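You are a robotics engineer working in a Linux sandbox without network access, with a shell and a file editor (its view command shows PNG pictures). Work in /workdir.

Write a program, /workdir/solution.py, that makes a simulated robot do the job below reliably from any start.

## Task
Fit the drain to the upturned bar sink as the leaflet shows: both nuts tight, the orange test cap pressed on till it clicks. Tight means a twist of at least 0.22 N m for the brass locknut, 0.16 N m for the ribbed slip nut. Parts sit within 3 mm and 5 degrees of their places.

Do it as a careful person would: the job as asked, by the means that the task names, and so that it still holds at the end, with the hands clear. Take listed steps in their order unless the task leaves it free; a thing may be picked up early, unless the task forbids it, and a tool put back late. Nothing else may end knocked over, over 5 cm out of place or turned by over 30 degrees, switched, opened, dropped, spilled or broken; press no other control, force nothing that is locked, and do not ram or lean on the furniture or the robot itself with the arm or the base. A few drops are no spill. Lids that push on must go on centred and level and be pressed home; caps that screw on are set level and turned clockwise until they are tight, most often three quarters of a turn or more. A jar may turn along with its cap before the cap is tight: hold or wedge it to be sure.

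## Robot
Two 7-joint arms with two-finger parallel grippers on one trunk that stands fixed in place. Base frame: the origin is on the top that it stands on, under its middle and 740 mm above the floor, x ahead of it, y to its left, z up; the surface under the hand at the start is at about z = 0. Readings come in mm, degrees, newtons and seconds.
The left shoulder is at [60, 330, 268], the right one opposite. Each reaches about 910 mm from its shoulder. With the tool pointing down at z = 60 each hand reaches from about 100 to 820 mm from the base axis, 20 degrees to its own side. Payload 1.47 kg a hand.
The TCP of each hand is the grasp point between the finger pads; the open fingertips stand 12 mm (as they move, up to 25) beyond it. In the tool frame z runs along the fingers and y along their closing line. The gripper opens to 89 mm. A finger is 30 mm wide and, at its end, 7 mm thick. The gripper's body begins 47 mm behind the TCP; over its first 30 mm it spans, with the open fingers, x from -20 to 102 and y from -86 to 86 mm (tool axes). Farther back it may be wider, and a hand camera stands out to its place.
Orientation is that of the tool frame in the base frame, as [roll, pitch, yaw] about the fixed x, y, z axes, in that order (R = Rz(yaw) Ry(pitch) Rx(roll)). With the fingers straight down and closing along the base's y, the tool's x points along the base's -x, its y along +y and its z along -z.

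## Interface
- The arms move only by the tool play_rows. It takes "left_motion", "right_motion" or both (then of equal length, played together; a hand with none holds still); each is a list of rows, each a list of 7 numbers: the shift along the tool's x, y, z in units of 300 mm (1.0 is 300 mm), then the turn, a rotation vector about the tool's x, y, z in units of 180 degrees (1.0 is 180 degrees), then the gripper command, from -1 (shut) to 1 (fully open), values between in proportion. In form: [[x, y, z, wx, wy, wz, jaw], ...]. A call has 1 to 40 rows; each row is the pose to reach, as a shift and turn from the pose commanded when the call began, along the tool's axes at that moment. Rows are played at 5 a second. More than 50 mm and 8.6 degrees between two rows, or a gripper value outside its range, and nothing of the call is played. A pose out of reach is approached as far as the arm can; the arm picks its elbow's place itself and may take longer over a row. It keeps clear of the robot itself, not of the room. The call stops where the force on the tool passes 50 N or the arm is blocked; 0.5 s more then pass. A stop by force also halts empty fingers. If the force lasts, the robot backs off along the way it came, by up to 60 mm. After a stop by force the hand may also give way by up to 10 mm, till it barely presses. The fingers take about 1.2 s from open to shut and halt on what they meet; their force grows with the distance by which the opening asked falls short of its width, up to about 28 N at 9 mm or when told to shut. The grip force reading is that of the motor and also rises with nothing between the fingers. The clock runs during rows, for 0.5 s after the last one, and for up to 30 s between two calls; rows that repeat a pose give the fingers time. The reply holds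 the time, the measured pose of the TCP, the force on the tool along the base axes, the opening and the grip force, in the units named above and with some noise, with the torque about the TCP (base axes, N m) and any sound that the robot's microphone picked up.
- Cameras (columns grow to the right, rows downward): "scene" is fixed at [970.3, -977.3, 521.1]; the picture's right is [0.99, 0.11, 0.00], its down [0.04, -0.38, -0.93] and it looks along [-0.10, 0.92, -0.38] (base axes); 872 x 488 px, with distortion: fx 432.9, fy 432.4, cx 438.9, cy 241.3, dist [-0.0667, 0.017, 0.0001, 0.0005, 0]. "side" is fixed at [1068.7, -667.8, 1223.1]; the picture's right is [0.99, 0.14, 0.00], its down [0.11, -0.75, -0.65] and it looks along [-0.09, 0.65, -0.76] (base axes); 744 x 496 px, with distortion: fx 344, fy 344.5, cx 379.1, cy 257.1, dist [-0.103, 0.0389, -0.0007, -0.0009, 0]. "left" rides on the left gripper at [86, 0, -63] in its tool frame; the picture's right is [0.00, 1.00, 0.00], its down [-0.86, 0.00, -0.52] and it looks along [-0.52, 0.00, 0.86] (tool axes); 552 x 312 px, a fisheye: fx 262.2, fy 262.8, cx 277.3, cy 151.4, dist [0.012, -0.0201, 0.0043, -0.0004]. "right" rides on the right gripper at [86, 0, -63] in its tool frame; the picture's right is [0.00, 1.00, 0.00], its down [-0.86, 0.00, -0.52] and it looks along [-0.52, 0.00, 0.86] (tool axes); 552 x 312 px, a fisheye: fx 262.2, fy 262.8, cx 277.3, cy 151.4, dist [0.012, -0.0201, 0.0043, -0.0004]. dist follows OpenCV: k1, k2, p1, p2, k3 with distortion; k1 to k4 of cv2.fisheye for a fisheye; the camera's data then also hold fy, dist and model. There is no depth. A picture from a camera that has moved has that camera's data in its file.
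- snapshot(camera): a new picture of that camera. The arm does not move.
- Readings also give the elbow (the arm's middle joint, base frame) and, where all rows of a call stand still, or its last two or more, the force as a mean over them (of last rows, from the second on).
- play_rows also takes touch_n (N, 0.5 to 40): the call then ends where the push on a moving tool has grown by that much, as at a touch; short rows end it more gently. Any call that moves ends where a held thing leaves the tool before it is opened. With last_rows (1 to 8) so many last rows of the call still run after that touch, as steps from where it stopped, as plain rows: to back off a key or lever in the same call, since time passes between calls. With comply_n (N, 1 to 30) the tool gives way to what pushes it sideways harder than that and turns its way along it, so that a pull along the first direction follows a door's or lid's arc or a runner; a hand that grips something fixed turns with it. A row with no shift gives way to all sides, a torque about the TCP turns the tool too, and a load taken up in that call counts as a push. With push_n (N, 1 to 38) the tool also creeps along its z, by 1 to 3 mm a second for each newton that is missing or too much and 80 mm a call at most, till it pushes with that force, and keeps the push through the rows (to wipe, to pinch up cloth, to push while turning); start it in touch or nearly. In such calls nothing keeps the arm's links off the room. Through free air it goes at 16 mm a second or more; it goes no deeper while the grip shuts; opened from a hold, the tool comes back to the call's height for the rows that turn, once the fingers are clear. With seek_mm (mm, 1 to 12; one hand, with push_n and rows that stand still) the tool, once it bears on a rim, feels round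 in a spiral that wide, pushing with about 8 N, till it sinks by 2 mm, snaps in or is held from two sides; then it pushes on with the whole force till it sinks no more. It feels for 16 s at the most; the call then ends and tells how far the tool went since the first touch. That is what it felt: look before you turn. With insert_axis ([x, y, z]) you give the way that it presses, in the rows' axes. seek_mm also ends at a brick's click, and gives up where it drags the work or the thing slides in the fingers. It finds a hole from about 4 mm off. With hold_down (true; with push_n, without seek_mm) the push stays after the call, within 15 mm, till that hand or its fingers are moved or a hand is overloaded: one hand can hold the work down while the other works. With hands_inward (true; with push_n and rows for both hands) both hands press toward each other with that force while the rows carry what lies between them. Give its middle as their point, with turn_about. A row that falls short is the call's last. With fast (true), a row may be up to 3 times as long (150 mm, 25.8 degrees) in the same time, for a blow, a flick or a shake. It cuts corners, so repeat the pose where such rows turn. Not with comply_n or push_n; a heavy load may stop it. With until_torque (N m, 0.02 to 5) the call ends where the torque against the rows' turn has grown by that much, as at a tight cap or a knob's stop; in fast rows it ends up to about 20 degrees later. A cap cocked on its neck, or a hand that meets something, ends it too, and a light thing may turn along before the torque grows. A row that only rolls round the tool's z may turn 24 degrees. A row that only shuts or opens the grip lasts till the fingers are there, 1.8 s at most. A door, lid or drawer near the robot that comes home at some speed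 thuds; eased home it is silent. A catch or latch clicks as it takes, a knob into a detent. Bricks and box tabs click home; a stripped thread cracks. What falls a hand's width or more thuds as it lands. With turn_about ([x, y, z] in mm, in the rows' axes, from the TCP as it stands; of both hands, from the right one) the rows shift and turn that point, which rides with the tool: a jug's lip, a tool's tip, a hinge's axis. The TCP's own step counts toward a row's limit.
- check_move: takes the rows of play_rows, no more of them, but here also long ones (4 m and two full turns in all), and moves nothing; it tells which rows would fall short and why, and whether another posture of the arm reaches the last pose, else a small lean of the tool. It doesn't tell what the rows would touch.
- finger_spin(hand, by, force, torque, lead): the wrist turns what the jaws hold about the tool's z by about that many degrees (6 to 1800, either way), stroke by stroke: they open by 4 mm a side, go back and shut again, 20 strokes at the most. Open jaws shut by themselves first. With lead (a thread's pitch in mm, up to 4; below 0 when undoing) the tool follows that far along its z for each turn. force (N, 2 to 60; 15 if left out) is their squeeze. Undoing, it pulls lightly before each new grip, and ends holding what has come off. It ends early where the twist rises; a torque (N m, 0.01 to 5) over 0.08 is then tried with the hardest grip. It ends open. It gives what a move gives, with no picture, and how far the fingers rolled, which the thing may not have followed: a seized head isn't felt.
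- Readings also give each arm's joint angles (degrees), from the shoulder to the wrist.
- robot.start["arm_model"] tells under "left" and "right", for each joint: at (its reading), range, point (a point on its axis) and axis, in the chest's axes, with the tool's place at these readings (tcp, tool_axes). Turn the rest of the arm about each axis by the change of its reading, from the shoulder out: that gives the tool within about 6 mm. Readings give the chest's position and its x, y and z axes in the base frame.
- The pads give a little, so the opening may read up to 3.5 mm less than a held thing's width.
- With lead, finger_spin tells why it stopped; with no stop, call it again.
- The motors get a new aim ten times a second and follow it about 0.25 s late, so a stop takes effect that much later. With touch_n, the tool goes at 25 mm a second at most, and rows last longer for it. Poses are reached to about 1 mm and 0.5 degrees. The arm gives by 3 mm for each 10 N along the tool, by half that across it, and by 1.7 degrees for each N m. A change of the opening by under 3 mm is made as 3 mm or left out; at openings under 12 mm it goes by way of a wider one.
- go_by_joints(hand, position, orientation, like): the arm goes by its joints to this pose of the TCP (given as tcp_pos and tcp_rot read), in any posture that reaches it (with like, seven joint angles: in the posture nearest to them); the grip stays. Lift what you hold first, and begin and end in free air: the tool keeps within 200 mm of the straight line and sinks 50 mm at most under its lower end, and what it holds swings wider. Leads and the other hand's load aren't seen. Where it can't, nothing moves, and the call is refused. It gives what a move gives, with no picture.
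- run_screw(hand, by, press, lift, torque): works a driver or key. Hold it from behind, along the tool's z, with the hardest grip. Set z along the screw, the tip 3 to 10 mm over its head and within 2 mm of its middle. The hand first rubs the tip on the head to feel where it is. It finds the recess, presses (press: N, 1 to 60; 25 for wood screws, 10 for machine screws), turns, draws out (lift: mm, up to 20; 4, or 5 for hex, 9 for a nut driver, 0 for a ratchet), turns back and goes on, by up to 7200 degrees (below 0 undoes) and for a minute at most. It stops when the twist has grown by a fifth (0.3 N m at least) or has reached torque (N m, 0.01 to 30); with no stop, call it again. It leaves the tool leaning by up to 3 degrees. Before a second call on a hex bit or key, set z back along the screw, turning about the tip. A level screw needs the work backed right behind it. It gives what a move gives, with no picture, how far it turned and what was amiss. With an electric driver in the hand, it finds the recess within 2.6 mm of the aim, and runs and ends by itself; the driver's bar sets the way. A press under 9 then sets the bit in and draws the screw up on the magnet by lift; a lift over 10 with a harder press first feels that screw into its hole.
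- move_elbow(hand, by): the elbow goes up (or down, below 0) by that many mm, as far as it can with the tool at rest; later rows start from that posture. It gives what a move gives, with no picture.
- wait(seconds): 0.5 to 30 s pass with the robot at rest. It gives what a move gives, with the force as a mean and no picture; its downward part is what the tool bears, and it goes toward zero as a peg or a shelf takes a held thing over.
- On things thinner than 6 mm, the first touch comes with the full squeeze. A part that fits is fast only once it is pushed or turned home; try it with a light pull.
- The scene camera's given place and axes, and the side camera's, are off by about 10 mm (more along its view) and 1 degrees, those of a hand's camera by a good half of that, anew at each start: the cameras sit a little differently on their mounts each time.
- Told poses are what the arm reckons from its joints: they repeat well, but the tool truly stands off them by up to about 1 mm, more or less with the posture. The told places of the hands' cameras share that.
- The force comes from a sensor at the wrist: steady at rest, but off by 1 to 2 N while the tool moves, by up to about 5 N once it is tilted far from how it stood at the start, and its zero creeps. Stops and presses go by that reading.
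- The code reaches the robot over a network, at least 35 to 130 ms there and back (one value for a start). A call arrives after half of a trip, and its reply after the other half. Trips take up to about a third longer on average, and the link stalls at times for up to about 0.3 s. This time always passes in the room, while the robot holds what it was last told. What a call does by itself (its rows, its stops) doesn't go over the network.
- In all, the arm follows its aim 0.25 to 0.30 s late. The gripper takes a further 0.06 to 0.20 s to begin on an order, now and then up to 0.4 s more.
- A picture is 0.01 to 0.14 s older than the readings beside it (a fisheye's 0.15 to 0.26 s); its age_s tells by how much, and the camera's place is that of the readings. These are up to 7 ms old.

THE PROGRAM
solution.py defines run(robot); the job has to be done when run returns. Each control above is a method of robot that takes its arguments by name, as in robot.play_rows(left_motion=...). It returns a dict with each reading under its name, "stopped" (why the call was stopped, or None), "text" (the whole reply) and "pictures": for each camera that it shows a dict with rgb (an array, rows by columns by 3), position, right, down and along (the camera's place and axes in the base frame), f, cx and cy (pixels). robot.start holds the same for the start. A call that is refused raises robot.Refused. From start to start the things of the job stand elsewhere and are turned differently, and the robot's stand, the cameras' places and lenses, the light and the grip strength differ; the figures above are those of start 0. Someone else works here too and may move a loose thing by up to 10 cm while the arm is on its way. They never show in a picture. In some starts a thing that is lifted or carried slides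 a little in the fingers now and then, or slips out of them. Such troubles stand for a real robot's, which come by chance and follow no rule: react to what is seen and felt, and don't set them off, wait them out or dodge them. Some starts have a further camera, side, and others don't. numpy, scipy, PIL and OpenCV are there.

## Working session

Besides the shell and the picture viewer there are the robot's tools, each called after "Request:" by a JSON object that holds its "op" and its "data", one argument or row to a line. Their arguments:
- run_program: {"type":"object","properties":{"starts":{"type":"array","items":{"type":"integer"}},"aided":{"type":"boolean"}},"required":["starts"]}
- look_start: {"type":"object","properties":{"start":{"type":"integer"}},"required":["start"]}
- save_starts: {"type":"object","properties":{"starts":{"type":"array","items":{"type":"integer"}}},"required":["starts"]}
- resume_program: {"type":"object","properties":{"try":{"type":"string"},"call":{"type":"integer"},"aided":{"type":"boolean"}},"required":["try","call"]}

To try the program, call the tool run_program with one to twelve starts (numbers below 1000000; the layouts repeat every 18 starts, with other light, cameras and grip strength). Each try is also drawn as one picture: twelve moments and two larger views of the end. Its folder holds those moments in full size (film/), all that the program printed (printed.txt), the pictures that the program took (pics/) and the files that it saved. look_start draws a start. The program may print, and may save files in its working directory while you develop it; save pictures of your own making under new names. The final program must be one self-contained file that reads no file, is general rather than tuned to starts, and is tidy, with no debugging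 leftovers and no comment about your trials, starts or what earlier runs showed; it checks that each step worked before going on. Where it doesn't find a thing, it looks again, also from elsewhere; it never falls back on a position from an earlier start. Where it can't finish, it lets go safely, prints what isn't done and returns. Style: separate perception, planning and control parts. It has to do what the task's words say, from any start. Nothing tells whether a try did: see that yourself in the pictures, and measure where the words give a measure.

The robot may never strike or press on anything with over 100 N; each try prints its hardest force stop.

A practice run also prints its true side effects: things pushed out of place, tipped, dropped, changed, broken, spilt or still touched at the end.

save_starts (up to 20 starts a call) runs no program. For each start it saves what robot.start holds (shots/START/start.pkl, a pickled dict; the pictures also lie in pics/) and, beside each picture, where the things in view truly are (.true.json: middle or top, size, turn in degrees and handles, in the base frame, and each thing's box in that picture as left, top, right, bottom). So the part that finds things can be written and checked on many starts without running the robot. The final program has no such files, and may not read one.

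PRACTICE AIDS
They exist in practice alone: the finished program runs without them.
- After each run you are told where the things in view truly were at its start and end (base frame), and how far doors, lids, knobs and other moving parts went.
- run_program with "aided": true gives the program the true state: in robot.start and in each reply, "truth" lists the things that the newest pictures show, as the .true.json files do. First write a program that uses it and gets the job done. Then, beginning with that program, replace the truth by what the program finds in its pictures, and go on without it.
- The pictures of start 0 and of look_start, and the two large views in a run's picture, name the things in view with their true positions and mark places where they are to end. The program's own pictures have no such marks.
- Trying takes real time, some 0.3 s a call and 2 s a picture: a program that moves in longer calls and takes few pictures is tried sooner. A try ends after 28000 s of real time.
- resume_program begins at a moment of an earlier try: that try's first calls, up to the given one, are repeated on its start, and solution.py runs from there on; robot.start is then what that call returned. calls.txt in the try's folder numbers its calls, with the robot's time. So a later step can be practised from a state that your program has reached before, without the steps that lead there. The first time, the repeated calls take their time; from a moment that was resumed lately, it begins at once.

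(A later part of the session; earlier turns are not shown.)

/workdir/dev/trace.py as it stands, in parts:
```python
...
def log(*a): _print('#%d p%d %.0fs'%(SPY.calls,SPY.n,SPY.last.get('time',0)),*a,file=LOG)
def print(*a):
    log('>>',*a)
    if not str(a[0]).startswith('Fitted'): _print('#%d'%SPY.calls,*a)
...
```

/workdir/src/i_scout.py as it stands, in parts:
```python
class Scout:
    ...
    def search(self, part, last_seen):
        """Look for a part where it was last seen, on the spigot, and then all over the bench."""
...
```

```bash
cd /workdir && cat src/g_arm.py src/h_mover.py; cat dev/trace.py dev/res.py dev/v.py dev/ed.py
```

```text
class Arm:
    """Control of one arm. It keeps the last readings and the pose that was last commanded."""

    def __init__(self, robot, readings, name):
        self.robot, self.readings, self.name = robot, readings, name
        self.kin = Kinematics(readings, name)
        self.aim, self.asked_opening = self.tool, self.opening
        self.mount = self.wood = None
        self.snaps = 0

    def reading(self, key):
        return np.array(self.readings[f"{self.name}_{key}"], float)

    @property
    def tool(self):
        return Pose(self.reading("tcp_pos"), Rotation.from_euler("xyz", self.reading("tcp_rot"), degrees=True).as_matrix())

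    @property
    def posture(self):
        return self.reading("joint angles")

    @property
    def opening(self):
        return float(self.reading("width"))

    @property
    def force(self):
        return self.reading("ft_force")

    def twist_about(self, point):
        """Torque (N m) with which the tool is held back when it turns clockwise about an upright line through the point."""
        return (self.reading("wrist_torque") + np.cross(self.tool.centre - point, self.force) / 1000)[2]

    def call(self, control, **arguments):
        try:
            reply = getattr(self.robot, control)(**arguments)
        except self.robot.Refused as refusal:
            raise NoWay(f"{control} was refused: {refusal}") from refusal
        self.readings.update(reply)
        self.snaps += any(line.startswith("heard") and ("snap" in line or "click" in line) for line in reply["text"].splitlines())
        return reply

    def play(self, poses, **options):
        """Lead the tool through the poses, one a row. Returns why it stopped early, or None."""
        jaw = float(np.clip(self.asked_opening / 44.4 - 1, -1, 1))
        for first in range(0, len(poses), 40):
            steps = [pose.within(self.aim) for pose in poses[first:first + 40]]
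            rows = [[*map(float, step.centre / 300), *map(float, turn_between(np.eye(3), step.axes) / 180), jaw] for step in steps]
            reply = self.call("play_rows", **{f"{self.name}_motion": rows}, **options)
            stopped = reply["stopped"] or ("out of reach" if "out of reach" in reply["text"] else None)
            self.aim = self.tool if stopped else poses[first:first + 40][-1]
            if stopped:
                return stopped
        return None

    def head_for(self, goal, step, **options):
        """Go straight towards the goal; open fingers go on when something that they brushed comes free of them."""
        for _ in range(3):
            stopped = self.play(poses_between(self.aim, goal, step, 8.0), **options)
            if not (stopped and "left the tool" in stopped and self.asked_opening):
                break
        return stopped

    def move(self, goal, step=25.0):
        stopped = self.head_for(goal, step)
        if stopped:
            raise Setback(f"the {self.name} arm was stopped: {stopped}")

    def feel(self, goal, step=1.5, force=3.5):
        """Move slowly towards the goal until something is touched; whether that happened."""
        return self.head_for(goal, step, touch_n=force) is not None

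    def settle(self, goal):
        """Move there, and work off what the arm falls short by."""
        self.move(goal)
        for _ in range(3):
            miss = np.concatenate([goal.centre - self.tool.centre, turn_between(self.tool.axes, goal.axes)])
            if np.linalg.norm(miss[:3]) < 0.35:
                break
            self.move(self.aim.nudged(0.8 * miss))

    def shift(self, offset, step=25.0):
        self.move(Pose(self.aim.centre + offset, self.aim.axes), step)

    def grip(self, opening):
        if opening != self.asked_opening:
            self.asked_opening = opening
            self.play([self.aim])

    def go_by_joints(self, posture):
        goal = self.kin.pose(posture)
        angles = Rotation.from_matrix(goal.axes).as_euler("xyz", degrees=True)
        stopped = self.call("go_by_joints", hand=self.name, position=goal.centre.tolist(), orientation=angles.tolist(),
                            like=posture.tolist())["stopped"]
        self.aim = self.tool if stopped else goal
        if stopped:
            raise Setback(f"the {self.name} arm was stopped: {stopped}")

    def rest(self, seconds=0.5):
        self.call("wait", seconds=seconds)

    def look(self, screens):
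        """A picture from the hand's camera, once the arm is at rest."""
        self.rest()
        view = View(self.robot.snapshot(camera=self.name)["pictures"][self.name], self.tool, self.opening, screens, self.wood)
        return view if self.mount is None else view.remount(self.mount)


class Mover:
    """Carries out plans: whole-arm journeys, and short straight moves that are checked beforehand."""

    def __init__(self, cell, right, left):
        self.cell, self.right, self.left, self.arms = cell, right, left, [right, left]
        self.planner = Planner(cell, self.arms)

    def look(self, arm):
        other = self.planner.other(arm)
        return arm.look(other.kin.blocks(other.posture, 0.0))

    def start(self, options, arms, leaflet=True, accept=None):
        """Bring one of the arms to the first pose of the best option that works out; returns that plan."""
        plans = (plan for plan in self.planner.plans(options, arms, leaflet) if accept is None or accept(plan.arm, plan.option))
        for plan in itertools.islice(plans, 8):
            if self.make_room(plan) and self.travel(plan.arm, plan.posture) and self.is_clear(plan.arm, plan.option.poses, leaflet):
                return plan
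        raise NoWay("no safe way there was found")

    def is_clear(self, arm, poses, leaflet=True):
        blocks, posture = self.planner.blocks_for(arm, leaflet), arm.posture[None]
        now = arm.kin.clearance(posture, blocks, fingers=False)[0]
        return self.planner.gaps_along(arm, posture, [arm.tool, *poses], blocks)[0] > min(6.0, now - 2.0)

    def move_clear(self, arm, goals):
        """Move straight to the first of the goals that the arm has room for, if there is one."""
        for goal in goals:
            if self.is_clear(arm, [goal]):
                return arm.move(goal)

    def travel(self, arm, posture):
        """Go by joints along a planned route; it is planned anew where the arm strays from it."""
        with suppress(NoWay):
            for _ in range(3):
                if all(self.follow_leg(arm, waypoint) for waypoint in self.planner.route(arm, posture)):
                    return True
        return False

    @staticmethod
    def follow_leg(arm, waypoint):
        start = arm.posture
        count = int(np.abs(waypoint - start)[:6].max() / 40) + 1
        for posture in np.linspace(start, waypoint, count + 1)[1:]:
            arm.go_by_joints(posture)
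            if np.abs(arm.posture - posture).max() > 12:
                return False
        return True

    def make_room(self, plan):
        """Send the other arm away if it is near where this plan leads; whether it is then out of the way."""
        arm, other = plan.arm, self.planner.other(plan.arm)

        def gap():
            return self.planner.gaps_along(arm, plan.posture[None], plan.option.poses, other.kin.blocks(other.posture))[0]

        near = min(np.linalg.norm(pose.centre - other.tool.centre) for pose in plan.option.poses) < 250
        way = arm.kin.clearance(joint_line(arm.posture, plan.posture), other.kin.blocks(other.posture)).min()
        if (near or way < 35 or gap() < 35) and (other is self.right or self.cell.unhooked):
            self.park(other, arm.kin.blocks(plan.posture))
        return gap() > self.planner.SAFE_GAP

    def park(self, arm, keep_off=()):
        """Put an arm away to its own side."""
        side = np.sign(arm.kin.shoulder[1])
        options = [Option(0.2 * abs(angle - 30), [Pose(at_height(arm.kin.shoulder + reach * heading(side * angle), 300), pointing_down(side * angle))])
                   for angle, reach in itertools.product((30, 10, 50, -10, -25), (480, 560))]
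        return any(self.travel(arm, plan.posture) for plan in itertools.islice(self.planner.plans(options, [arm], keep_off=keep_off), 3))

    def withdraw(self, arm):
        """Take the hand out from among the things into free air."""
        blocks = self.cell.air_blocks()
        for _ in range(8):
            if arm.kin.clearance(arm.posture[None], blocks)[0] <= 12:
                self.move_clear(arm, [arm.aim.raised(30), arm.aim.drawn_back(30)])

    def unhook(self):
        """Bring the left elbow round the rod. Its shoulder would sweep the leaflet, so the right hand holds that aside."""
        cell, left = self.cell, self.left
        if is_hooked(cell, left.kin, left.posture):
            route, home = unhooking(left.posture), cell.leaflet
            shift = leaflet_shift(cell, left.kin, route)
            if shift.any():
                self.pinch_leaflet(shift)
                self.slide_leaflet(shift)
            try:
                for posture in widen(left.kin, route, self.planner.blocks_for(left) + cell.air_blocks())[2::2]:
                    left.go_by_joints(posture)
            finally:
                if shift.any():
                    self.slide_leaflet(home.centre - cell.leaflet.centre)
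                    self.right.grip(PINCH_OPENING)
                    self.right.move(self.right.aim.drawn_back(90))
        cell.unhooked = True
        cell.rail_passed = left.kin.clearance(left.posture[None], [cell.rail(300.0)])[0] > 20

    def pinch_leaflet(self, shift):
        right = self.right
        poses = self.start(pinch_options(self.cell.leaflet, shift), [right], leaflet=False).option.poses
        right.grip(PINCH_OPENING)
        if right.feel(poses[1], step=5.0, force=5.0):
            right.move(poses[0])
            raise Setback("the fingers did not get round the leaflet's edge")
        right.grip(0.0)

    def slide_leaflet(self, shift):
        self.right.shift(shift, step=8.0)
        self.cell.leaflet = Pose(self.cell.leaflet.centre + shift, self.cell.leaflet.axes)


# ---- development tracing (not part of the final file)
import pickle,time,builtins,traceback,sys
np.set_printoptions(precision=1,suppress=True,linewidth=250)
NAMES={GASKET:'rubber gasket',FRICTION_RING:'friction ring',LOCKNUT:'brass locknut',WASHER:'tailpiece washer',TAILPIECE:'flanged tailpiece',SLIP_NUT:'ribbed slip nut',CAP:'test cap'}
LOG=open('log.txt','w',buffering=1); _print=print
class Spy:
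    def __init__(s,robot): s.r=robot; s.Refused=robot.Refused; s.start=robot.start; s.last=dict(robot.start); s.n=0; s.calls=0; s.T={t['name']:t for t in robot.start.get('truth',[])}; s.job=None
    def __getattr__(s,name):
        def f(**k):
            s.calls+=1
            try: r=getattr(s.r,name)(**k)
            except s.Refused as e: log('   REFUSED',name,str(e)[:300]); raise
            s.last.update(r); s.T.update({t['name']:t for t in r.get('truth',[]) or []})
            if name=='snapshot':
                s.n+=1; cam=k['camera']; a=getattr(s.job.mover,cam,None); tag='/'.join(x.name for x in traceback.extract_stack()[-6:-3])
                pickle.dump({'pic':r['pictures'][cam],'tag':tag[-28:],'mount':a and a.mount,'state':dump_state(s.job),'read':{a:b for a,b in s.last.items() if a!='pictures'}},open(f'p_{s.n:03d}_{cam}.pkl','wb'))
            else:
                ex=[l[:150] for l in r['text'].split('\n') if not l.startswith(('left_','right_','chest','time','taken')) and 'joints allow' not in l and 'so far' not in l and 'as much as was asked' not in l and 'amount asked' not in l]
                if r.get('stopped') and 'touch_n' not in k and 'until_torque' not in k: log('   stopped',name,r['stopped'])
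                if ex:
                    log('   text',name,ex)
                    if any('leant' in e or 'struck' in e for e in ex): _print('CONTACT',s.calls,ex)
            return r
        return f
def dump_state(j):
    c=j.cell; P=lambda p:p and (p.centre,p.axes); g=j.fitter.grasp
    return dict(bench=P(c.bench),leaflet=P(c.leaflet),sink=P(c.sink),board=P(c.board),loose={PARTS.index(k):P(v) for k,v in c.loose.items()},fitted={PARTS.index(k):P(v) for k,v in c.fitted.items()},grasp=g and (PARTS.index(g.part),P(g.held)))
def log(*a): _print('#%d p%d %.0fs'%(SPY.calls,SPY.n,SPY.last.get('time',0)),*a,file=LOG)
def print(*a):
    log('>>',*a)
    if not str(a[0]).startswith('Fitted'): _print('#%d'%SPY.calls,*a)
def show(x):
    if isinstance(x,Pose): return '%s t%.1f y%.0f'%(x.centre,x.tilt,bearing(x.axes[:,0]))
    if isinstance(x,Sighting): return '%s s=%.2f'%(show(x.pose),x.score)
    if isinstance(x,Plan): return '%s c%.0f/%.0f q%s %s'%(x.arm.name,x.cost,x.option.cost,x.posture.round().astype(int),show(x.option.poses[-1]))
    if isinstance(x,Option): return 'opt c%.0f %s'%(x.cost,show(x.poses[-1]))
    if isinstance(x,(Part,Arm)): return x.name
    if isinstance(x,(tuple,list)): return '('+', '.join(show(y) for y in x[:3])+')'
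    if isinstance(x,(float,np.floating)): return '%.2f'%x
    if isinstance(x,(View,Cell)): return ''
    return str(x)
def true(part,r=None):
    t=SPY.T.get(NAMES.get(part,part)); return '| err %s t%s y%s'%(r.pose.centre-vec(*t['centre'])-(70*UP if 'sink' in t['name'] else 0),t['tilt'],t['yaw']) if t else ''
def hook(owner,name,after=None):
    f=owner[name] if isinstance(owner,dict) else getattr(owner,name)
    def g(*a,**k):
        t=time.process_time(); r=f(*a,**k); t=time.process_time()-t
        log(name,after(r,*a) if after else show(r),'[%.0fs]'%t if t>3 else ''); return r
    owner.__setitem__(name,g) if isinstance(owner,dict) else setattr(owner,name,g)
def st(a): return '%s %s F%s w%.1f'%(a.name,a.tool.centre,a.force,a.opening)
G=globals()
for n in ('find_sink','find_leaflet','find_bench','calibrate','rail_bearing','find_board','leaflet_shift'): hook(G,n)
hook(G,'sight_stack',lambda r,*a:show(r)+true('upturned bar sink',r))
hook(G,'sight_again',lambda r,p,*a:p.name+' '+show(r)+true(p,r)); hook(G,'sight_on_stack',lambda r,p,*a:p.name+' '+show(r)+true(p,r))
hook(G,'sight_held',lambda r,p,v,h:'%s from %s ax%.1f to %s ax%.1f'%(p.name,h.centre,57*h.axis[0],show(r),57*r.pose.axis[0])+(' | err %s t%s'%(r.pose.centre-v.tool.local(vec(*SPY.T[NAMES[p]]['centre'])),SPY.T[NAMES[p]]['tilt']) if NAMES[p] in SPY.T else ''))
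hook(Mover,'pinch_leaflet',lambda r,m,s:st(m.right)); hook(Mover,'slide_leaflet',lambda r,m,s:st(m.right)); hook(Mover,'start'); hook(Mover,'park',lambda r,m,a,*k:'%s %s'%(r,a.name)); hook(Fitter,'nearby_grasp')
hook(Scout,'spot_parts',lambda r,s,*a:' '.join('%s%s%.0f'%(p.name[-4:],q.centre.round().astype(int),q.tilt) for p,q in s.cell.loose.items()))
hook(Scout,'look_closer',lambda r,s,a,p,v:show(s.cell.loose[p]))
hook(Arm,'feel',lambda r,a,g,*k:'%s %s short %.1f'%(r,st(a),np.linalg.norm(g.centre-a.tool.centre)))
hook(Wrench,'grip',lambda r,w:st(w.arm)+' idle %.2f'%w.idle)
hook(Wrench,'advance',lambda r,w,a:'%.0f turned %.0f z%.1f tw %.2f F%s'%(a,w.turned,w.nut[2],w.arm.twist_about(w.nut)-w.idle,w.arm.force))
hook(Fitter,'press_cap'); hook(Fitter,'screw_down'); hook(Fitter,'tamp'); hook(Fitter,'lower'); hook(Wrench,'twist'); hook(Wrench,'tighten')
def run(robot):
    global SPY
    SPY=Spy(robot); job=SPY.job=Job(SPY); t=time.time()
    try: job.run()
    finally: _print('done %d/7, %d pictures, cpu %.0fs, wall %.0fs'%(len(job.done),SPY.n,time.process_time(),time.time()-t))
# res.py RUN PIC body.py : solution.py that restores the job's state as it was at picture PIC; prints the call to resume at
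import sys,glob,pickle,re,base64
run,n,body=sys.argv[1],int(sys.argv[2]),sys.argv[3]
fs=sorted(glob.glob(f'/workdir/runs/{run}/p_*.pkl'))[:n]; mounts={}
for f in fs:
    d=pickle.load(open(f,'rb')); mounts[f.split('_')[-1][:-4]]=d['mount']
keep={k:d['read'][k] for k in ('arm_model','chest position','chest axes')}
calls=[l.split()[0] for l in open(f'/workdir/runs/{run}/calls.txt') if 'snapshot' in l]
src=''.join(open(f).read() for f in sorted(glob.glob('/workdir/src/[a-y]_*.py')))+open('/workdir/dev/trace.py').read()
src+='\nSAVED=pickle.loads(__import__("base64").b64decode(%r))\n'%base64.b64encode(pickle.dumps((keep,mounts,d['state'],d['read'].get('truth',[]))))+'''
def restore(robot):
    keep,mounts,s,truth=SAVED; robot.start.update(keep); global SPY
    SPY=Spy(robot); SPY.T={**{t['name']:t for t in truth},**SPY.T}; job=SPY.job=Job(SPY); c=job.cell; P=lambda p:p and Pose(*p)
    c.bench,c.leaflet,c.sink,c.board=(P(s[k]) for k in ('bench','leaflet','sink','board')); c.loose={PARTS[k]:P(p) for k,p in s['loose'].items()}; c.fitted={PARTS[k]:P(p) for k,p in s['fitted'].items()}
    c.unhooked=True; c.rail_passed=job.mover.left.kin.clearance(job.mover.left.posture[None],[c.rail(300.0)])[0]>20
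    for a in job.mover.arms: a.mount=mounts.get(a.name)
    a=getattr(job.mover,%r)
    if s['grasp']: p=PARTS[s['grasp'][0]]; job.fitter.grasp=Grasp(p,a,P(s['grasp'][1]),a.tool,a.opening); a.asked_opening=0.0
    return job,a
def tr(p):
    t=SPY.T[NAMES.get(p,p)]; return '%%s t%%s y%%s'%%(t['centre'],t['tilt'],t['yaw'])
def run(robot): go(*restore(robot))
'''%fs[-1].split('_')[-1][:-4]+open(body).read()
open('/workdir/solution.py','w').write(src); print('call',calls[n-1])
exec(open('/workdir/dev/lib.py').read())
NAMES={GASKET:'rubber gasket',FRICTION_RING:'friction ring',LOCKNUT:'brass locknut',WASHER:'tailpiece washer',TAILPIECE:'flanged tailpiece',SLIP_NUT:'ribbed slip nut',CAP:'test cap'}
WOOD={}
def pic(run,i):
    f=glob.glob(f'/workdir/runs/{run if "_" in run else run+"*"}/p_{int(i):03d}_*.pkl')[0]; v=load(f); d=pickle.load(open(f,'rb'))
    if d.get('mount') is not None: v.remount(d['mount'])
    s=d['state']; P=lambda p:p and Pose(*p); c=Cell(P(s['bench']),P(s['leaflet']),P(s['sink']),P(s.get('board')),{PARTS[k]:P(p) for k,p in s['loose'].items()},{PARTS[k]:P(p) for k,p in s['fitted'].items()})
    g=sorted(glob.glob(f.rsplit('/',1)[0]+'/p_*'+f[-9:]))
    if d.get('mount') is not None: v.wood=WOOD.setdefault(g[0],None) if WOOD.get(g[0]) is not None else WOOD.__setitem__(g[0],load(g[2*('right' in f)]).wood) or WOOD[g[0]]
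    v.cell=c; v.held=s['grasp'] and (PARTS[s['grasp'][0]],P(s['grasp'][1])); v.mount=d.get('mount'); return v
def tpose(v,part):
    t=v.truth[NAMES[part]]; return Pose(vec(*t['centre']),turn(UP,t['yaw'])@turn((t['tilt'],0,0)))
class Dummy:
    class Refused(Exception): pass
def job_at(run,i):
    v=pic(run,i); r=Dummy(); r.start=v.read; j=Job(r); c=j.cell; c.__dict__.update(v.cell.__dict__); c.unhooked=True
    c.rail_passed=j.mover.left.kin.clearance(j.mover.left.posture[None],[c.rail(300.0)])[0]>20; return j,v
def sub(f,*pairs):
    f='/workdir/'+f; s=open(f).read()
    for a,b in zip(pairs[::2],pairs[1::2]):
        assert s.count(a)==1,(f,a,s.count(a)); s=s.replace(a,b)
    open(f,'w').write(s)
def cut(f,a,b,new):
    f='/workdir/'+f; s=open(f).read(); assert s.count(a)==1,(a,s.count(a)); i=s.index(a); j=s.index(b,i+1) if b else len(s); open(f,'w').write(s[:i]+new+s[j:])
```

```bash
cd /workdir && ls runs/033_start57 | head -20; cat dev/lib.py dev/mq.py dev/sum.py; grep -n "p5[5-9] \|p60 " runs/033_start57/log.txt | cut -c1-220 | head -60
```

```text
calls.txt
film
film.png
log.txt
p_001_right.pkl
p_002_right.pkl
p_003_right.pkl
p_004_right.pkl
p_005_right.pkl
p_006_right.pkl
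p_007_left.pkl
p_008_left.pkl
p_009_left.pkl
p_010_left.pkl
p_011_right.pkl
p_012_right.pkl
p_013_right.pkl
p_014_right.pkl
p_015_right.pkl
p_016_right.pkl
import sys,pickle,glob,json,time
sys.path.insert(0,'/workdir/dev')
for f in sorted(glob.glob('/workdir/src/[a-y]_*.py')): exec(compile(open(f).read(),f,'exec'))
from cam import start,truth
np.set_printoptions(precision=2,suppress=True,linewidth=200)
def rpy(r): return Rotation.from_euler('xyz', r, degrees=True).as_matrix()
def load(f,hand=None):
    d=pickle.load(open(f,'rb')); r=d['read']; hand=hand or f.split('_')[-1][:-4]
    other='left' if hand=='right' else 'right'
    v=View(d['pic'],Pose(vec(*r[hand+'_tcp_pos']),rpy(r[hand+'_tcp_rot'])),r[hand+'_width'],Kinematics(r,other).blocks(vec(*r[other+'_joint angles']),0) if 'arm_model' in r else ())
    v.tag=d.get('tag'); v.read=r
    v.truth={t['name']:t for t in r.get('truth',[])}
    return v
def draw(view,items,size=150,scale=3,at=None,text=None):
    c=view.project(items[0][1].centre if at is None else at).round().astype(int); h=size//2
    im=cv2.copyMakeBorder(view.image.astype(np.uint8),400,400,400,400,0)[c[1]+400-h:c[1]+400+h,c[0]+400-h:c[0]+400+h]
    im=cv2.resize(im,None,fx=scale,fy=scale,interpolation=cv2.INTER_CUBIC)
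    for k,(sh,po) in enumerate(items):
        o=Outline(sh,po,view,[it for j,it in enumerate(items) if j!=k])
        for p,ou in zip(o.pixels,o.outer):
            q=(p-c+h+0.5)*scale-0.5; cv2.circle(im,tuple(int(round(x*4)) for x in q),4,(0,255,0) if ou else (0,255,255),-1,cv2.LINE_AA,2)
    im=im[::-1,::-1].copy()
    if text: cv2.putText(im,text,(3,12),0,0.42,(255,255,0),1)
    return im
def sheet(ims,cols,out='/workdir/pics/m.png'):
    ims=list(ims)
    while len(ims)%cols: ims.append(ims[0]*0)
    cv2.imwrite(out,np.vstack([np.hstack(ims[i:i+cols]) for i in range(0,len(ims),cols)])[...,::-1])
def fit_profile(make,vals,items,its=5,others=()):
    """items: list of (pose,views,slack); fits profile values jointly with the poses"""
    vals=np.array(vals,float); items=[list(i) for i in items]
    for it in range(its):
        sh=make(*vals); rows=[];rhs=[];W=[]; n=len(vals); N=n+6*len(items); P=np.zeros(N); P[:n]=0.3
        for k,I in enumerate(items):
            I[0]=fit(sh,I[0],I[1],I[2],others,reaches=(2,1.5)); P[n+6*k:n+6*k+6]=np.array(I[2],float)**-2
            for v in I[1]:
                o=Outline(sh,I[0],v,others)
                if len(o.points)<9: continue
                off,w=o.nearest_edges(2 if it<2 else 1.5); J=np.zeros((len(off),N))
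                r=np.hypot(o.points[:,0],o.points[:,1]); 
                rr=r.copy()
                if sh.flats: rr=np.minimum(r,sh.radius)
                d=np.abs(rr[:,None]-sh.profile[:,0])*100+np.abs(o.points[:,2,None]-sh.profile[:,1]); vi=d.argmin(1); onv=d.min(1)<0.01
                for a in range(n):
                    dp=(make(*(vals+0.05*np.eye(n)[a])).profile-sh.profile)[vi]; dp[~onv,1]=0
                    q=o.points+np.column_stack([o.points[:,:2]/r[:,None]*dp[:,:1],dp[:,1]])
                    J[:,a]=np.sum((v.project(I[0].place(q))-o.pixels)*o.normals,1)/0.05
                for a in range(6): J[:,n+6*k+a]=np.sum((v.project(I[0].nudged(0.05*np.eye(6)[a]).place(o.points))-o.pixels)*o.normals,1)/0.05
                rows.append(J);rhs.append(off);W.append(w/(1+(off/0.7)**2)**2)
        J=np.vstack(rows);y=np.concatenate(rhs);w=np.concatenate(W)
        x=np.linalg.solve(J.T*w@J+np.diag(P),J.T@(w*y)); vals+=x[:n]
        for k,I in enumerate(items): I[0]=I[0].nudged(x[n+6*k:n+6*k+6])
    return vals,[I[0] for I in items]
import glob,pickle,cv2,numpy as np,sys
# usage: mq.py run:idx,idx run:idx ...   (run = 018 or 022_start3)
ims=[]; full='-f' in sys.argv
for a in sys.argv[1:]:
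    if a=='-f': continue
    run,idx=a.split(':')
    for i in idx.split(','):
        f=glob.glob(f'/workdir/runs/{run if "_" in run else run+"*"}/p_{int(i):03d}_*.pkl')[0]; d=pickle.load(open(f,'rb')); im=d['pic']['rgb']
        ims.append(cv2.putText((im if full else im[:,80:472]).copy(),f'{run}:{i} {d.get("tag","")}',(5,16),0,0.5,(255,255,0),1))
n=3 if full else 4
while len(ims)%n: ims.append(ims[0]*0)
cv2.imwrite('/workdir/pics/m.png',np.vstack([np.hstack(ims[i:i+n]) for i in range(0,len(ims),n)])[...,::-1])
# compact summary of logs: sum.py 026 [027 ...]
import sys,glob,re,os
for d in [d for a in sys.argv[1:] for d in sorted(glob.glob('/workdir/runs/'+a+'*'))]:
    print('==',os.path.basename(d)); probes=0; tw=[]; notes=[]; low={}
    for l in open(d+'/log.txt'):
        l=l.strip(); w=l.split(); head=' '.join(w[:2]); k=w[3]
        if k=='start': probes=0
        if k=='feel': probes+=1
        if k=='lower' and (probes>1 or w[4]!='True'): notes.append('%s:probes%d'%(w[1],probes))
        if k=='tamp': notes.append(w[1]+':tamp')
        if k=='twist': tw.append(w[4])
        if k=='advance': turned=w[6]
        if k=='tighten': notes.append('T%s(%s)%s'%(turned,' '.join(x.replace('0.','.') for x in tw[-7:]),'' if w[4]=='True' else 'no')); tw=[]
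        if k in('text','stopped','REFUSED') and 'snap' not in l or k=='>>' and 'Fitted' not in l: print('  ',l[:220])
        m=re.search(r's=([\d.]+)',l)
        if m: low[k]=min(low.get(k,9),float(m[1]))
        m=re.search(r'err \[([^\]]*)\]',l)
        if m:
            e=[float(x) for x in m[1].split()]
            if max(abs(e[0]),abs(e[1]))>1.9 or abs(e[2])>2.2: print('  ',re.sub(r' +',' ',l)[:170])
        m=re.search(r'\[(\d+)s\]',l)
        if m and int(m[1])>12: notes.append('%s:%s cpu%s'%(w[1],k,m[1]))
    print('  ',' '.join(notes),'| min',' '.join('%s %.2f'%(k[6:],v) for k,v in low.items()),'| end',' '.join(w[:3]))
230:#439 p55 643s sight_held slip nut from [ 0.5  0.4 19.3] ax-12.3 to [ 0. -0. 17.] t168.7 y48 s=1.50 ax-11.2 | err [-1.2 -0.4  2.4] t1 
231:#439 p55 643s sight_stack [495.9  10.7 140. ] t0.0 y9 s=0.56| err [ 0.9 -0.3  0. ] t0 y97.0 
232:#443 p55 652s feel True left [499.8  11.  227. ] F[0.4 0.6 1. ] w49.1 short 46.8 
233:#444 p55 653s lower False 
234:#447 p56 655s sight_held slip nut from [ 0. -0. 17.] ax-11.2 to [ 0.1  0.3 16.9] t168.8 y48 s=1.58 ax-11.1 | err [-1.1 -0.4  2.6] t0 
235:#452 p56 664s feel True left [499.6  10.7 227.2] F[0.5 0.  0.5] w49.1 short 46.8 
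236:#455 p56 667s feel True left [500.8  11.  227. ] F[0.4 0.2 0.9] w49.1 short 46.6 
237:#458 p56 670s feel True left [499.2  10.7 226.8] F[1.  0.4 0.7] w49.1 short 46.4 
238:#461 p56 673s feel True left [500.1  11.9 226.7] F[ 0.4 -0.2  0.9] w49.1 short 46.3 
239:#464 p56 676s feel True left [499.3  10.2 226.9] F[0.7 0.2 0.6] w49.1 short 46.5 
240:#467 p56 680s feel True left [499.3  11.6 226.8] F[0.6 0.2 1.1] w49.1 short 46.4 
241:#470 p56 683s feel True left [500.   10.3 226.9] F[ 0.5 -0.1  0.8] w49.1 short 46.5 
242:#471 p56 684s lower False 
243:#474 p57 686s sight_held slip nut from [ 0.1  0.3 16.9] ax-11.1 to [ 0.1  0.1 16.9] t168.9 y48 s=1.55 ax-11.0 | err [-1.2 -0.2  1.9] t0 
244:#481 p57 696s feel True left [501.1  12.2 226.9] F[0.4 0.6 1. ] w49.1 short 46.4 
245:#484 p57 700s feel True left [497.1   9.6 226.8] F[0.3 0.3 0.8] w49.1 short 46.3 
246:#487 p57 703s feel True left [499.1  13.2 227. ] F[0.4 0.  0.8] w49.1 short 46.5 
247:#490 p57 706s feel True left [498.6   9.1 227. ] F[0.4 0.6 0.6] w49.1 short 46.5 
248:#493 p57 709s feel True left [497.7  11.9 227. ] F[0.7 0.2 1.1] w49.1 short 46.5 
249:#496 p57 712s feel True left [500.7  10.8 226.9] F[0.1 0.2 0.7] w49.1 short 46.4 
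250:#497 p57 713s lower False 
251:#500 p58 716s sight_held slip nut from [ 0.1  0.1 16.9] ax-11.0 to [ 0.2  0.1 17. ] t169.1 y48 s=1.55 ax-10.8 | err [-0.8 -0.3  1.9] t0 
252:#507 p58 726s feel True left [501.8  10.2 227. ] F[0.7 0.3 0.7] w49.1 short 46.7 
253:#510 p58 735s feel False left [496.5  10.9 180. ] F[1.1 0.1 0. ] w49.1 short 0.4 
254:#510 p58 735s lower True 
255:#514 p59 739s sight_stack [495.9  11.8 140. ] t0.0 y9 s=0.46| err [0.9 0.8 0. ] t0 y97.0 
256:#514 p59 739s sight_on_stack slip nut [495.9  11.8 148.3] t0.2 y-47 s=1.21| err [0.9 0.8 8.3] t0 y-171.0 
257:#515 p59 744s park True left 
258:#517 p59 747s start right c26/12 q[ 41  44 -46  58  58 116  49] [487.4   8.7 160.5] t142.0 y-160 [3s]
259:#520 p60 750s sight_stack [493.7   9.8 140. ] t0.0 y9 s=0.43| err [-1.3 -1.2  0. ] t0 y97.0 
260:#525 p60 758s feel False right [500.1   3.7 160.4] F[ 0.5  0.3 -1.1] w60.8 short 0.6 
261:#526 p60 760s grip right [500.9   3.8 160.6] F[ 0.4  0.3 -0.8] w49.6 idle 0.07 
262:#527 p60 764s advance 90 turned 90 z148.5 tw -0.05 F[ 0.3  1.5 -0.8] 
263:#530 p60 771s grip right [500.6   4.2 160.8] F[ 0.4  0.6 -0.8] w49.1 idle 0.04 
264:#531 p60 775s advance 90 turned 180 z147.9 tw -0.05 F[1.3 2.2 0.4] 
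265:#534 p60 782s grip right [500.8   4.1 159.6] F[ 0.5  0.8 -1.2] w49.1 idle 0.04 
266:#535 p60 786s advance 90 turned 270 z147.4 tw 0.04 F[ 0.6  1.2 -0.8] 
267:#538 p60 792s grip right [500.3   4.2 158.9] F[ 1.   0.8 -1.5] w49.1 idle 0.06 
268:#539 p60 796s advance 90 turned 360 z146.9 tw -0.01 F[ 1.5  1.7 -1. ] 
269:#542 p60 803s grip right [500.2   3.8 158.1] F[ 0.3  0.  -1.1] w49.1 idle 0.04 
270:#543 p60 806s advance 90 turned 450 z146.3 tw 0.02 F[ 1.1  0.9 -1. ] 
271:#546 p60 813s grip right [500.7   4.3 157.7] F[ 0.5  0.5 -1.1] w49.1 idle 0.06 
272:#547 p60 817s advance 90 turned 540 z145.8 tw -0.02 F[ 0.5  0.4 -0.9] 
273:#550 p60 823s grip right [500.4   3.8 157.5] F[ 0.3  0.  -1.3] w49.1 idle 0.04 
274:#551 p60 827s advance 90 turned 630 z145.2 tw -0.01 F[0.3 0.5 0.8] 
275:#554 p60 834s grip right [499.8   4.1 157.1] F[ 0.2  0.2 -1.2] w49.1 idle 0.05 
276:#555 p60 837s advance 90 turned 720 z144.7 tw -0.02 F[ 2.2  1.6 -1.3] 
277:#558 p60 844s grip right [500.2   4.2 156.4] F[ 0.1  0.1 -1.1] w49.1 idle 0.05 
278:#559 p60 848s advance 90 turned 810 z144.2 tw -0.03 F[ 0.2  0.2 -1.2] 
279:#562 p60 854s grip right [500.    3.6 156.2] F[ 0.3  0.3 -0.8] w49.1 idle 0.04 
280:#563 p60 858s advance 90 turned 900 z143.6 tw -0.02 F[ 0.   0.2 -0.7] 
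281:#566 p60 864s grip right [500.5   4.  155.9] F[ 0.2  0.1 -1.2] w49.1 idle 0.05 
282:#567 p60 868s advance 90 turned 990 z143.1 tw -0.00 F[ 0.1  0.3 -0.2] 
283:#570 p60 874s grip right [500.    4.  154.7] F[ 0.1 -0.1 -1.2] w49.1 idle 0.02 
284:#571 p60 878s advance 90 turned 1080 z142.6 tw -0.02 F[ 0.7  0.4 -1.2] 
285:#574 p60 885s grip right [499.9   4.2 154.9] F[ 0.1  0.1 -1. ] w49.1 idle 0.01 
286:#575 p60 889s advance 90 turned 1170 z142.0 tw 0.01 F[1.9 0.8 0. ] 
287:#578 p60 895s grip right [499.5   3.8 154. ] F[ 0.1  0.2 -0.7] w49.1 idle 0.04 
288:#579 p60 899s advance 90 turned 1260 z141.5 tw 0.02 F[ 1.   0.1 -0.5] 
289:#582 p60 906s grip right [499.9   3.9 153.4] F[ 0.1  0.  -0.8] w49.1 idle 0.04 
```

```bash
cd /workdir && sed -n 1,242p src/d_kin.py | head -120
```

```text
# Capsules round the right arm's links at zero joint angles: link, two ends (from the shoulder), radius.
LINK_CAPSULES = [
    (0, (0, 30, 0), (0, 85, 0), 48), (1, (0, 85, 0), (0, 85, 85), 47), (1, (0, 85, 85), (0, 0, 110), 48),
    (1, (0, 0, 110), (0, 0, 200), 46), (2, (0, 0, 200), (52, 0, 293), 46), (2, (52, 0, 293), (52, -75, 293), 45),
    (3, (52, -75, 293), (-15, -75, 360), 43), (3, (-15, -75, 360), (-25, 0, 385), 43),
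    (3, (-25, 0, 385), (-25, 0, 476), 42), (4, (-25, 0, 476), (-25, -55, 570), 41),
    (4, (-25, -55, 570), (-25, -55, 635), 41), (5, (-25, 0, 635), (-101, 0, 635), 41),
    (5, (-101, 0, 635), (-101, 0, 732), 41)]
# Capsules round the hand in the tool frame: body, knuckles, camera, its bracket, the box opposite.
HAND_CAPSULES = [
    ((0, 0, -150), (0, 0, -88), 42), ((0, -68, -62), (0, 68, -62), 19), ((88, -12, -66), (88, 12, -66), 20),
    ((40, 0, -100), (85, 0, -75), 15), ((-45, 0, -105), (-45, 0, -85), 22)]
# Capsules round the open fingers and what they may hold; these count only on the way through free air.
FINGER_CAPSULES = [((0, -55, -45), (0, -48, 8), 16), ((0, 55, -45), (0, 48, 8), 16), ((0, 0, 10), (0, 0, 30), 32)]
JOINT_MARGIN = 9.0
JOINT_SWEEP = vec(1, 1, 0.8, 0.8, 0.4, 0.4, 0.2)


def balls_along(a, b, radius):
    return np.linspace(a, b, int(np.linalg.norm(np.subtract(b, a)) / (0.7 * radius)) + 2)


class Kinematics:
    """One arm's chain of joints and the spheres that enclose it; postures are rows of seven angles."""

    def __init__(self, start, hand):
        model = start["arm_model"][hand]
        origin, chest = np.array(start["chest position"], float), np.array(start["chest axes"], float).T
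        self.points = np.array(model["point"], float) @ chest.T + origin
        self.axes = unit(np.array(model["axis"], float)) @ chest.T
        self.limits = np.array(model["range"], float) + vec(JOINT_MARGIN, -JOINT_MARGIN)
        rot, shift = (a[0] for a in self.frames(-np.array([model["at"]], float)))
        self.points = np.einsum("jab,jb->ja", rot, self.points) + shift
        self.axes = np.einsum("jab,jb->ja", rot, self.axes)
        self.tcp = rot[6] @ (chest @ model["tcp"] + origin) + shift[6]
        self.tool = Rotation.from_matrix(rot[6] @ chest @ np.array(model["tool_axes"], float).T).as_matrix()
        self.shoulder = self.points[0]
        mirror = vec(1, 1 if hand == "right" else -1, 1)
        self.capsules = [(link, self.shoulder + mirror * a, self.shoulder + mirror * b, r) for link, a, b, r in LINK_CAPSULES]
        self.capsules += [(6, self.tcp + self.tool @ a, self.tcp + self.tool @ b, r) for a, b, r in HAND_CAPSULES + FINGER_CAPSULES]
        balls = [(link, centre, r) for link, a, b, r in self.capsules for centre in balls_along(a, b, r)]
        self.ball_link, self.ball_centre, self.ball_radius = (np.array(column) for column in zip(*balls))
        self.finger_ball_count = sum(len(balls_along(*capsule)) for capsule in FINGER_CAPSULES)
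        self.column = Block.capsule(at_height(self.shoulder, 0), self.shoulder, 55)

    def frames(self, postures):
        count = len(postures)
        rot, shift = np.empty((count, 7, 3, 3)), np.empty((count, 7, 3))
        r, s = np.tile(np.eye(3), (count, 1, 1)), np.zeros((count, 3))
        for j in range(7):
            k = np.cross(np.eye(3), self.axes[j])
            angle = np.radians(postures[:, j])[:, None, None]
            step = np.eye(3) + np.sin(angle) * k + (1 - np.cos(angle)) * (k @ k)
            s = s + np.einsum("nab,nb->na", r, self.points[j] - step @ self.points[j])
            r = r @ step
            rot[:, j], shift[:, j] = r, s
        return rot, shift

    def pose(self, posture):
        rot, shift = self.frames(np.atleast_2d(posture))
        return Pose(rot[0, 6] @ self.tcp + shift[0, 6], rot[0, 6] @ self.tool)

    def step_to(self, postures, tool):
        """One least-motion step of each posture towards a tool pose, and the error (mm) before it."""
        rot, shift = self.frames(postures)
        tcp = rot[:, 6] @ self.tcp + shift[:, 6]
        error = np.hstack([(tool.centre - tcp) / 1000, np.radians(turn_between(rot[:, 6] @ self.tool, tool.axes))])
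        axes = np.einsum("njab,jb->nja", rot, self.axes)
        levers = (tcp[:, None] - np.einsum("njab,jb->nja", rot, self.points) - shift) / 1000
        jacobian = np.concatenate([np.cross(axes, levers), axes], axis=2)
        gram = np.swapaxes(jacobian, 1, 2) @ jacobian + 1e-5 * np.eye(6)
        step = np.degrees((jacobian @ np.linalg.solve(gram, error[..., None]))[..., 0])
        step /= np.maximum(np.abs(step).max(axis=1, keepdims=True) / 25.0, 1.0)
        return postures + step, np.linalg.norm(error * vec(1000, 1000, 1000, 200, 200, 200), axis=1)

    def in_range(self, postures):
        return np.all((postures > self.limits[:, 0]) & (postures < self.limits[:, 1]), axis=-1)

    def may_reach(self, tool):
        return np.linalg.norm(tool.centre - 269 * tool.axis - self.shoulder) < 725

    def postures_for(self, tool):
        """A spread of elbow-up postures that all put the tool at this pose."""
        sign = self.axes[0, 2]
        aim = bearing(tool.centre - 269 * tool.axis - self.shoulder)
        wrist = wrap(sign * (aim - bearing(np.cross(tool.axes[:, 1], -UP))))
        seeds = np.array([(first, lean, wrap(sign * aim - first), 110, 0, 70, wrist)
                          for first in range(-165, 166, 15) for lean in (-45, -15, 15, 45)], float)
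        for _ in range(14):
            seeds, error = self.step_to(seeds, tool)
        seeds = wrap(seeds)
        seeds = seeds[(error < 0.5) & self.in_range(seeds) & (seeds[:, 3] > 30) & (np.abs(seeds[:, 4]) < 120)]
        return seeds[np.unique(np.round(seeds[:, :3] / 7), axis=0, return_index=True)[1]]

    def follow(self, postures, start, end):
        """The postures (steps by starts by joints) that rows between two poses lead through, and which arrive."""
        trail, good = [], np.ones(len(postures), bool)
        for tool in poses_between(start, end, 25, 10):
            for _ in range(3):
                postures, error = self.step_to(postures, tool)
            good &= (error < 1.0) & np.all((postures > self.limits[:, 0] - 4) & (postures < self.limits[:, 1] + 4), axis=1)
            trail.append(postures)
        return np.array(trail), good

    def balls(self, postures):
        rot, shift = self.frames(postures)
        return np.einsum("nsab,sb->nsa", rot[:, self.ball_link], self.ball_centre) + shift[:, self.ball_link]

    def blocks(self, posture, margin=15.0):
        """This arm as obstacles for the other one."""
        rot, shift = (a[0] for a in self.frames(np.array([posture], float)))
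        return [self.column] + [Block.capsule(rot[j] @ a + shift[j], rot[j] @ b + shift[j], r + margin)
                                for j, a, b, r in self.capsules]

    def gaps(self, postures, blocks, fingers=True):
        """For each posture, its gap to the arm's own base and to each of the blocks."""
        used = slice(None if fingers else -self.finger_ball_count)
        balls, radii, links = self.balls(postures)[:, used], self.ball_radius[used], self.ball_link[used]
        low, high = balls.min(axis=0), balls.max(axis=0)
        gaps = np.full((len(postures), len(blocks) + 1), 100.0)
```

```bash
cd /workdir && ls runs | tr '\n' ' '; cat > dev/slides.py <<'EOF'
import glob,re,sys
import numpy as np
for d in sorted(glob.glob('/workdir/runs/0[2-9]*')):
    try: L=open(d+'/log.txt').read().split('\n')
    except: continue
    out=[]
    for l in L:
        m=re.search(r'(p\d+) .*sight_held (.*?) from \[([^\]]*)\] ax(\S+) to \[([^\]]*)\] .*s=(\S+) ax(\S+)',l)
        if m:
            a=np.array(m[3].split(),float); b=np.array(m[5].split(),float)
            if np.linalg.norm(a-b)>2.8: out.append('%s %s %s ax%+.0f s%s'%(m[1],m[2][-6:],(b-a).round(1),float(m[7])-float(m[4]),m[6]))
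        if 'not in the hand' in l or 'left the tool' in l: out.append(l[:140])
    if out: print(d[-11:]); print('   '+'\n   '.join(out[:9]))
EOF
python dev/slides.py | cut -c1-170 | tail -70
```

```text
002_start0 003_start0 004_start0 005_start0 006_start0 007_start0 008_start0 009_start0 010_start0 011_start0 012_start0 013_start0 014_start0 015_start0 016_start0 017_start0 018_start0 019_start0 020_start0 021_start1 021_start10 021_start11 021_start12 021_start13 021_start15 021_start16 021_start17 021_start2 021_start4 021_start5 021_start7 022_start1 023_start1 024_start0 025_start0 026_start19 026_start20 026_start25 026_start28 027_start37 027_start38 027_start39 027_start40 027_start41 027_start43 027_start44 027_start46 028_start43 029_start41 030_start40 031_start43 032_start40 033_start55 033_start57 033_start58 033_start59 033_start61 033_start62 033_start63 033_start64 /025_start0
   p40 ip nut [-4.4 -0.2  5.3] ax+1 s1.59
026_start25
   p42 lpiece [-1.7  0.3  2.8] ax+0 s1.62
027_start37
   p13 gasket [ 3.1  1.1 -2.4] ax-2 s1.61
027_start38
   #164 p22 218s    stopped play_rows stopped in row 3 (right hand): the held thing left the tool; the commanded pose is now the measured one
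   #164 p22 218s    text play_rows ['stopped in row 3 (right hand): the held thing left the tool; the commanded pose is now the measured one']
   #164 p22 218s >> Setback: the right arm was stopped: stopped in row 3 (right hand): the held thing left the tool; the commanded pose is now 
   p23 ocknut [5.1 0.  7.1] ax-1 s0.25
   #167 p23 220s >> Setback: the locknut is not in the hand.
   p29 ocknut [0.1 0.4 6. ] ax-0 s1.77
027_start39
   #98 p12 139s    stopped play_rows stopped in row 3 (right hand): the held thing left the tool; the commanded pose is now the measured one
   #98 p12 139s    text play_rows ['stopped in row 3 (right hand): the held thing left the tool; the commanded pose is now the measured one']
   #98 p12 139s >> Setback: the right arm was stopped: stopped in row 3 (right hand): the held thing left the tool; the commanded pose is now t
   p13 gasket [-1.5 -0.4  2.8] ax+1 s1.78
   p30 washer [-1.9  0.7  2.4] ax+1 s1.32
   p31 washer [ 2.9 -0.8 -1.9] ax-2 s1.46
027_start43
   p13 gasket [ 3. -0.  0.] ax-2 s0.50
   #93 p13 123s >> Setback: the rubber gasket is not in the hand.
   #112 p16 152s    stopped play_rows stopped in row 4 (right hand): the held thing left the tool; the commanded pose is now the measured one
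   #112 p16 152s    text play_rows ['stopped in row 4 (right hand): the held thing left the tool; the commanded pose is now the measured one']
   #112 p16 152s >> Setback: the right arm was stopped: stopped in row 4 (right hand): the held thing left the tool; the commanded pose is now 
   p17 gasket [ 6.9 -0.   0.1] ax-4 s0.45
   #116 p17 155s >> Setback: the rubber gasket is not in the hand.
   #134 p20 182s    stopped play_rows stopped in row 3 (right hand): the held thing left the tool; the commanded pose is now the measured one
   #134 p20 182s    text play_rows ['stopped in row 3 (right hand): the held thing left the tool; the commanded pose is now the measured one']
028_start43
   #6 p0 116s    stopped play_rows stopped in row 1 (right hand): the held thing left the tool; the commanded pose is now the measured one
   #6 p0 116s    text play_rows ['stopped in row 1 (right hand): the held thing left the tool; the commanded pose is now the measured one']
030_start40
   #24 p0 127s    stopped play_rows stopped in row 3 (left hand): the held thing left the tool; the commanded pose is now the measured one
   #24 p0 127s    text play_rows ['stopped in row 3 (left hand): the held thing left the tool; the commanded pose is now the measured one']
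032_start40
   #21 p0 123s    stopped play_rows stopped in row 1 (left hand): the held thing left the tool; the commanded pose is now the measured one
   #21 p0 123s    text play_rows ['stopped in row 1 (left hand): the held thing left the tool; the commanded pose is now the measured one']
033_start55
   p42 lpiece [-2.8  0.1 -1. ] ax+3 s1.55
033_start57
   #96 p12 140s    stopped play_rows stopped in row 3 (right hand): the held thing left the tool; the commanded pose is now the measured one
   #96 p12 140s    text play_rows ['stopped in row 3 (right hand): the held thing left the tool; the commanded pose is now the measured one']
   #96 p12 140s >> Setback: the right arm was stopped: stopped in row 3 (right hand): the held thing left the tool; the commanded pose is now t
   #96 p12 140s >> Setback: the rubber gasket is not in the hand.
   #120 p16 173s    stopped go_by_joints stopped (right hand): the held thing left the tool; the commanded pose is now the measured one
   #120 p16 173s    text go_by_joints ['heard: thud', 'stopped (right hand): the held thing left the tool; the commanded pose is now the measur
   #120 p16 173s >> Setback: the right arm was stopped: stopped (right hand): the held thing left the tool; the commanded pose is now the measu
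   #247 p32 347s    stopped play_rows stopped in row 3 (right hand): the held thing left the tool; the commanded pose is now the measured one
   #247 p32 347s    text play_rows ['stopped in row 3 (right hand): the held thing left the tool; the commanded pose is now the measured one']
033_start61
   p31 washer [-1.9 -0.8  1.9] ax+2 s1.06
033_start62
   #87 p13 121s    stopped go_by_joints stopped (right hand): the held thing left the tool; the commanded pose is now the measured one
   #87 p13 121s    text go_by_joints ['stopped (right hand): the held thing left the tool; the commanded pose is now the measured one']
   #87 p13 121s >> Setback: the right arm was stopped: stopped (right hand): the held thing left the tool; the commanded pose is now the measur
   #87 p13 121s >> Setback: the rubber gasket is not in the hand.
033_start63
   p38 lpiece [ 1.2 -0.1 -2.6] ax-0 s1.41
```

```bash
cd /workdir && python dev/mq.py 033_start55:11,12,13,15 033_start63:11,12,13,15 && for r in 55 58 61 63 64; do grep -n -B3 "lower True" runs/033_start$r/log.txt | grep -A3 "sight_held tailpiece washer" | grep -v sight_stack| cut -c1-190 | head -2; done
```

```text
135-#292 p33 446s sight_held tailpiece washer from [-0.4 -0.2 21.9] ax-0.2 to [-0.5  0.1 22.1] t179.7 y-55 s=1.36 ax-0.1 | err [-0.   0.2 -0.3] t0 
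137-#299 p33 456s feel True left [477.2   2.5 164.4] F[-0.7 -0.1  0.6] w37.0 short 3.0 
128-#259 p34 391s sight_held tailpiece washer from [-0.3 -0.2 23.2] ax12.0 to [-0.4 -0.1 23.5] t167.5 y-30 s=1.30 ax12.4 | err [-1.2 -0.8  0.7] t0 
130-#266 p34 401s feel True right [414.2  35.8 163.7] F[-0.2 -0.3  0. ] w37.2 short 2.0 
122-#233 p32 374s sight_held tailpiece washer from [-1.6 -0.8 23.2] ax1.5 to [-1.6 -0.2 21.3] t179.9 y180 s=1.30 ax0.1 | err [-0.8 -0.2  0.5] t1 
124-#238 p32 382s feel True right [516.    8.8 164. ] F[0.4 0.3 0.2] w37.2 short 3.8 
129-#270 p33 407s sight_held tailpiece washer from [ 0.   0.1 21.3] ax1.0 to [ 0.1  0.4 21.7] t178.0 y4 s=1.19 ax2.0 | err [-1.3  0.5  1.2] t1 
131-#275 p33 415s feel True left [498.   30.1 164.2] F[-1.  -0.3  1. ] w37.2 short 3.8 
126-#272 p32 417s sight_held tailpiece washer from [-0.4 -0.9 23.3] ax-10.9 to [-0.4  0.6 23.5] t167.6 y-150 s=1.21 ax-12.2 | err [0.6 0.7 0.7] t1 
128-#279 p32 427s feel True right [479.6  33.1 164.3] F[ 0.3 -0.1  1. ] w37.8 short 3.1 
```

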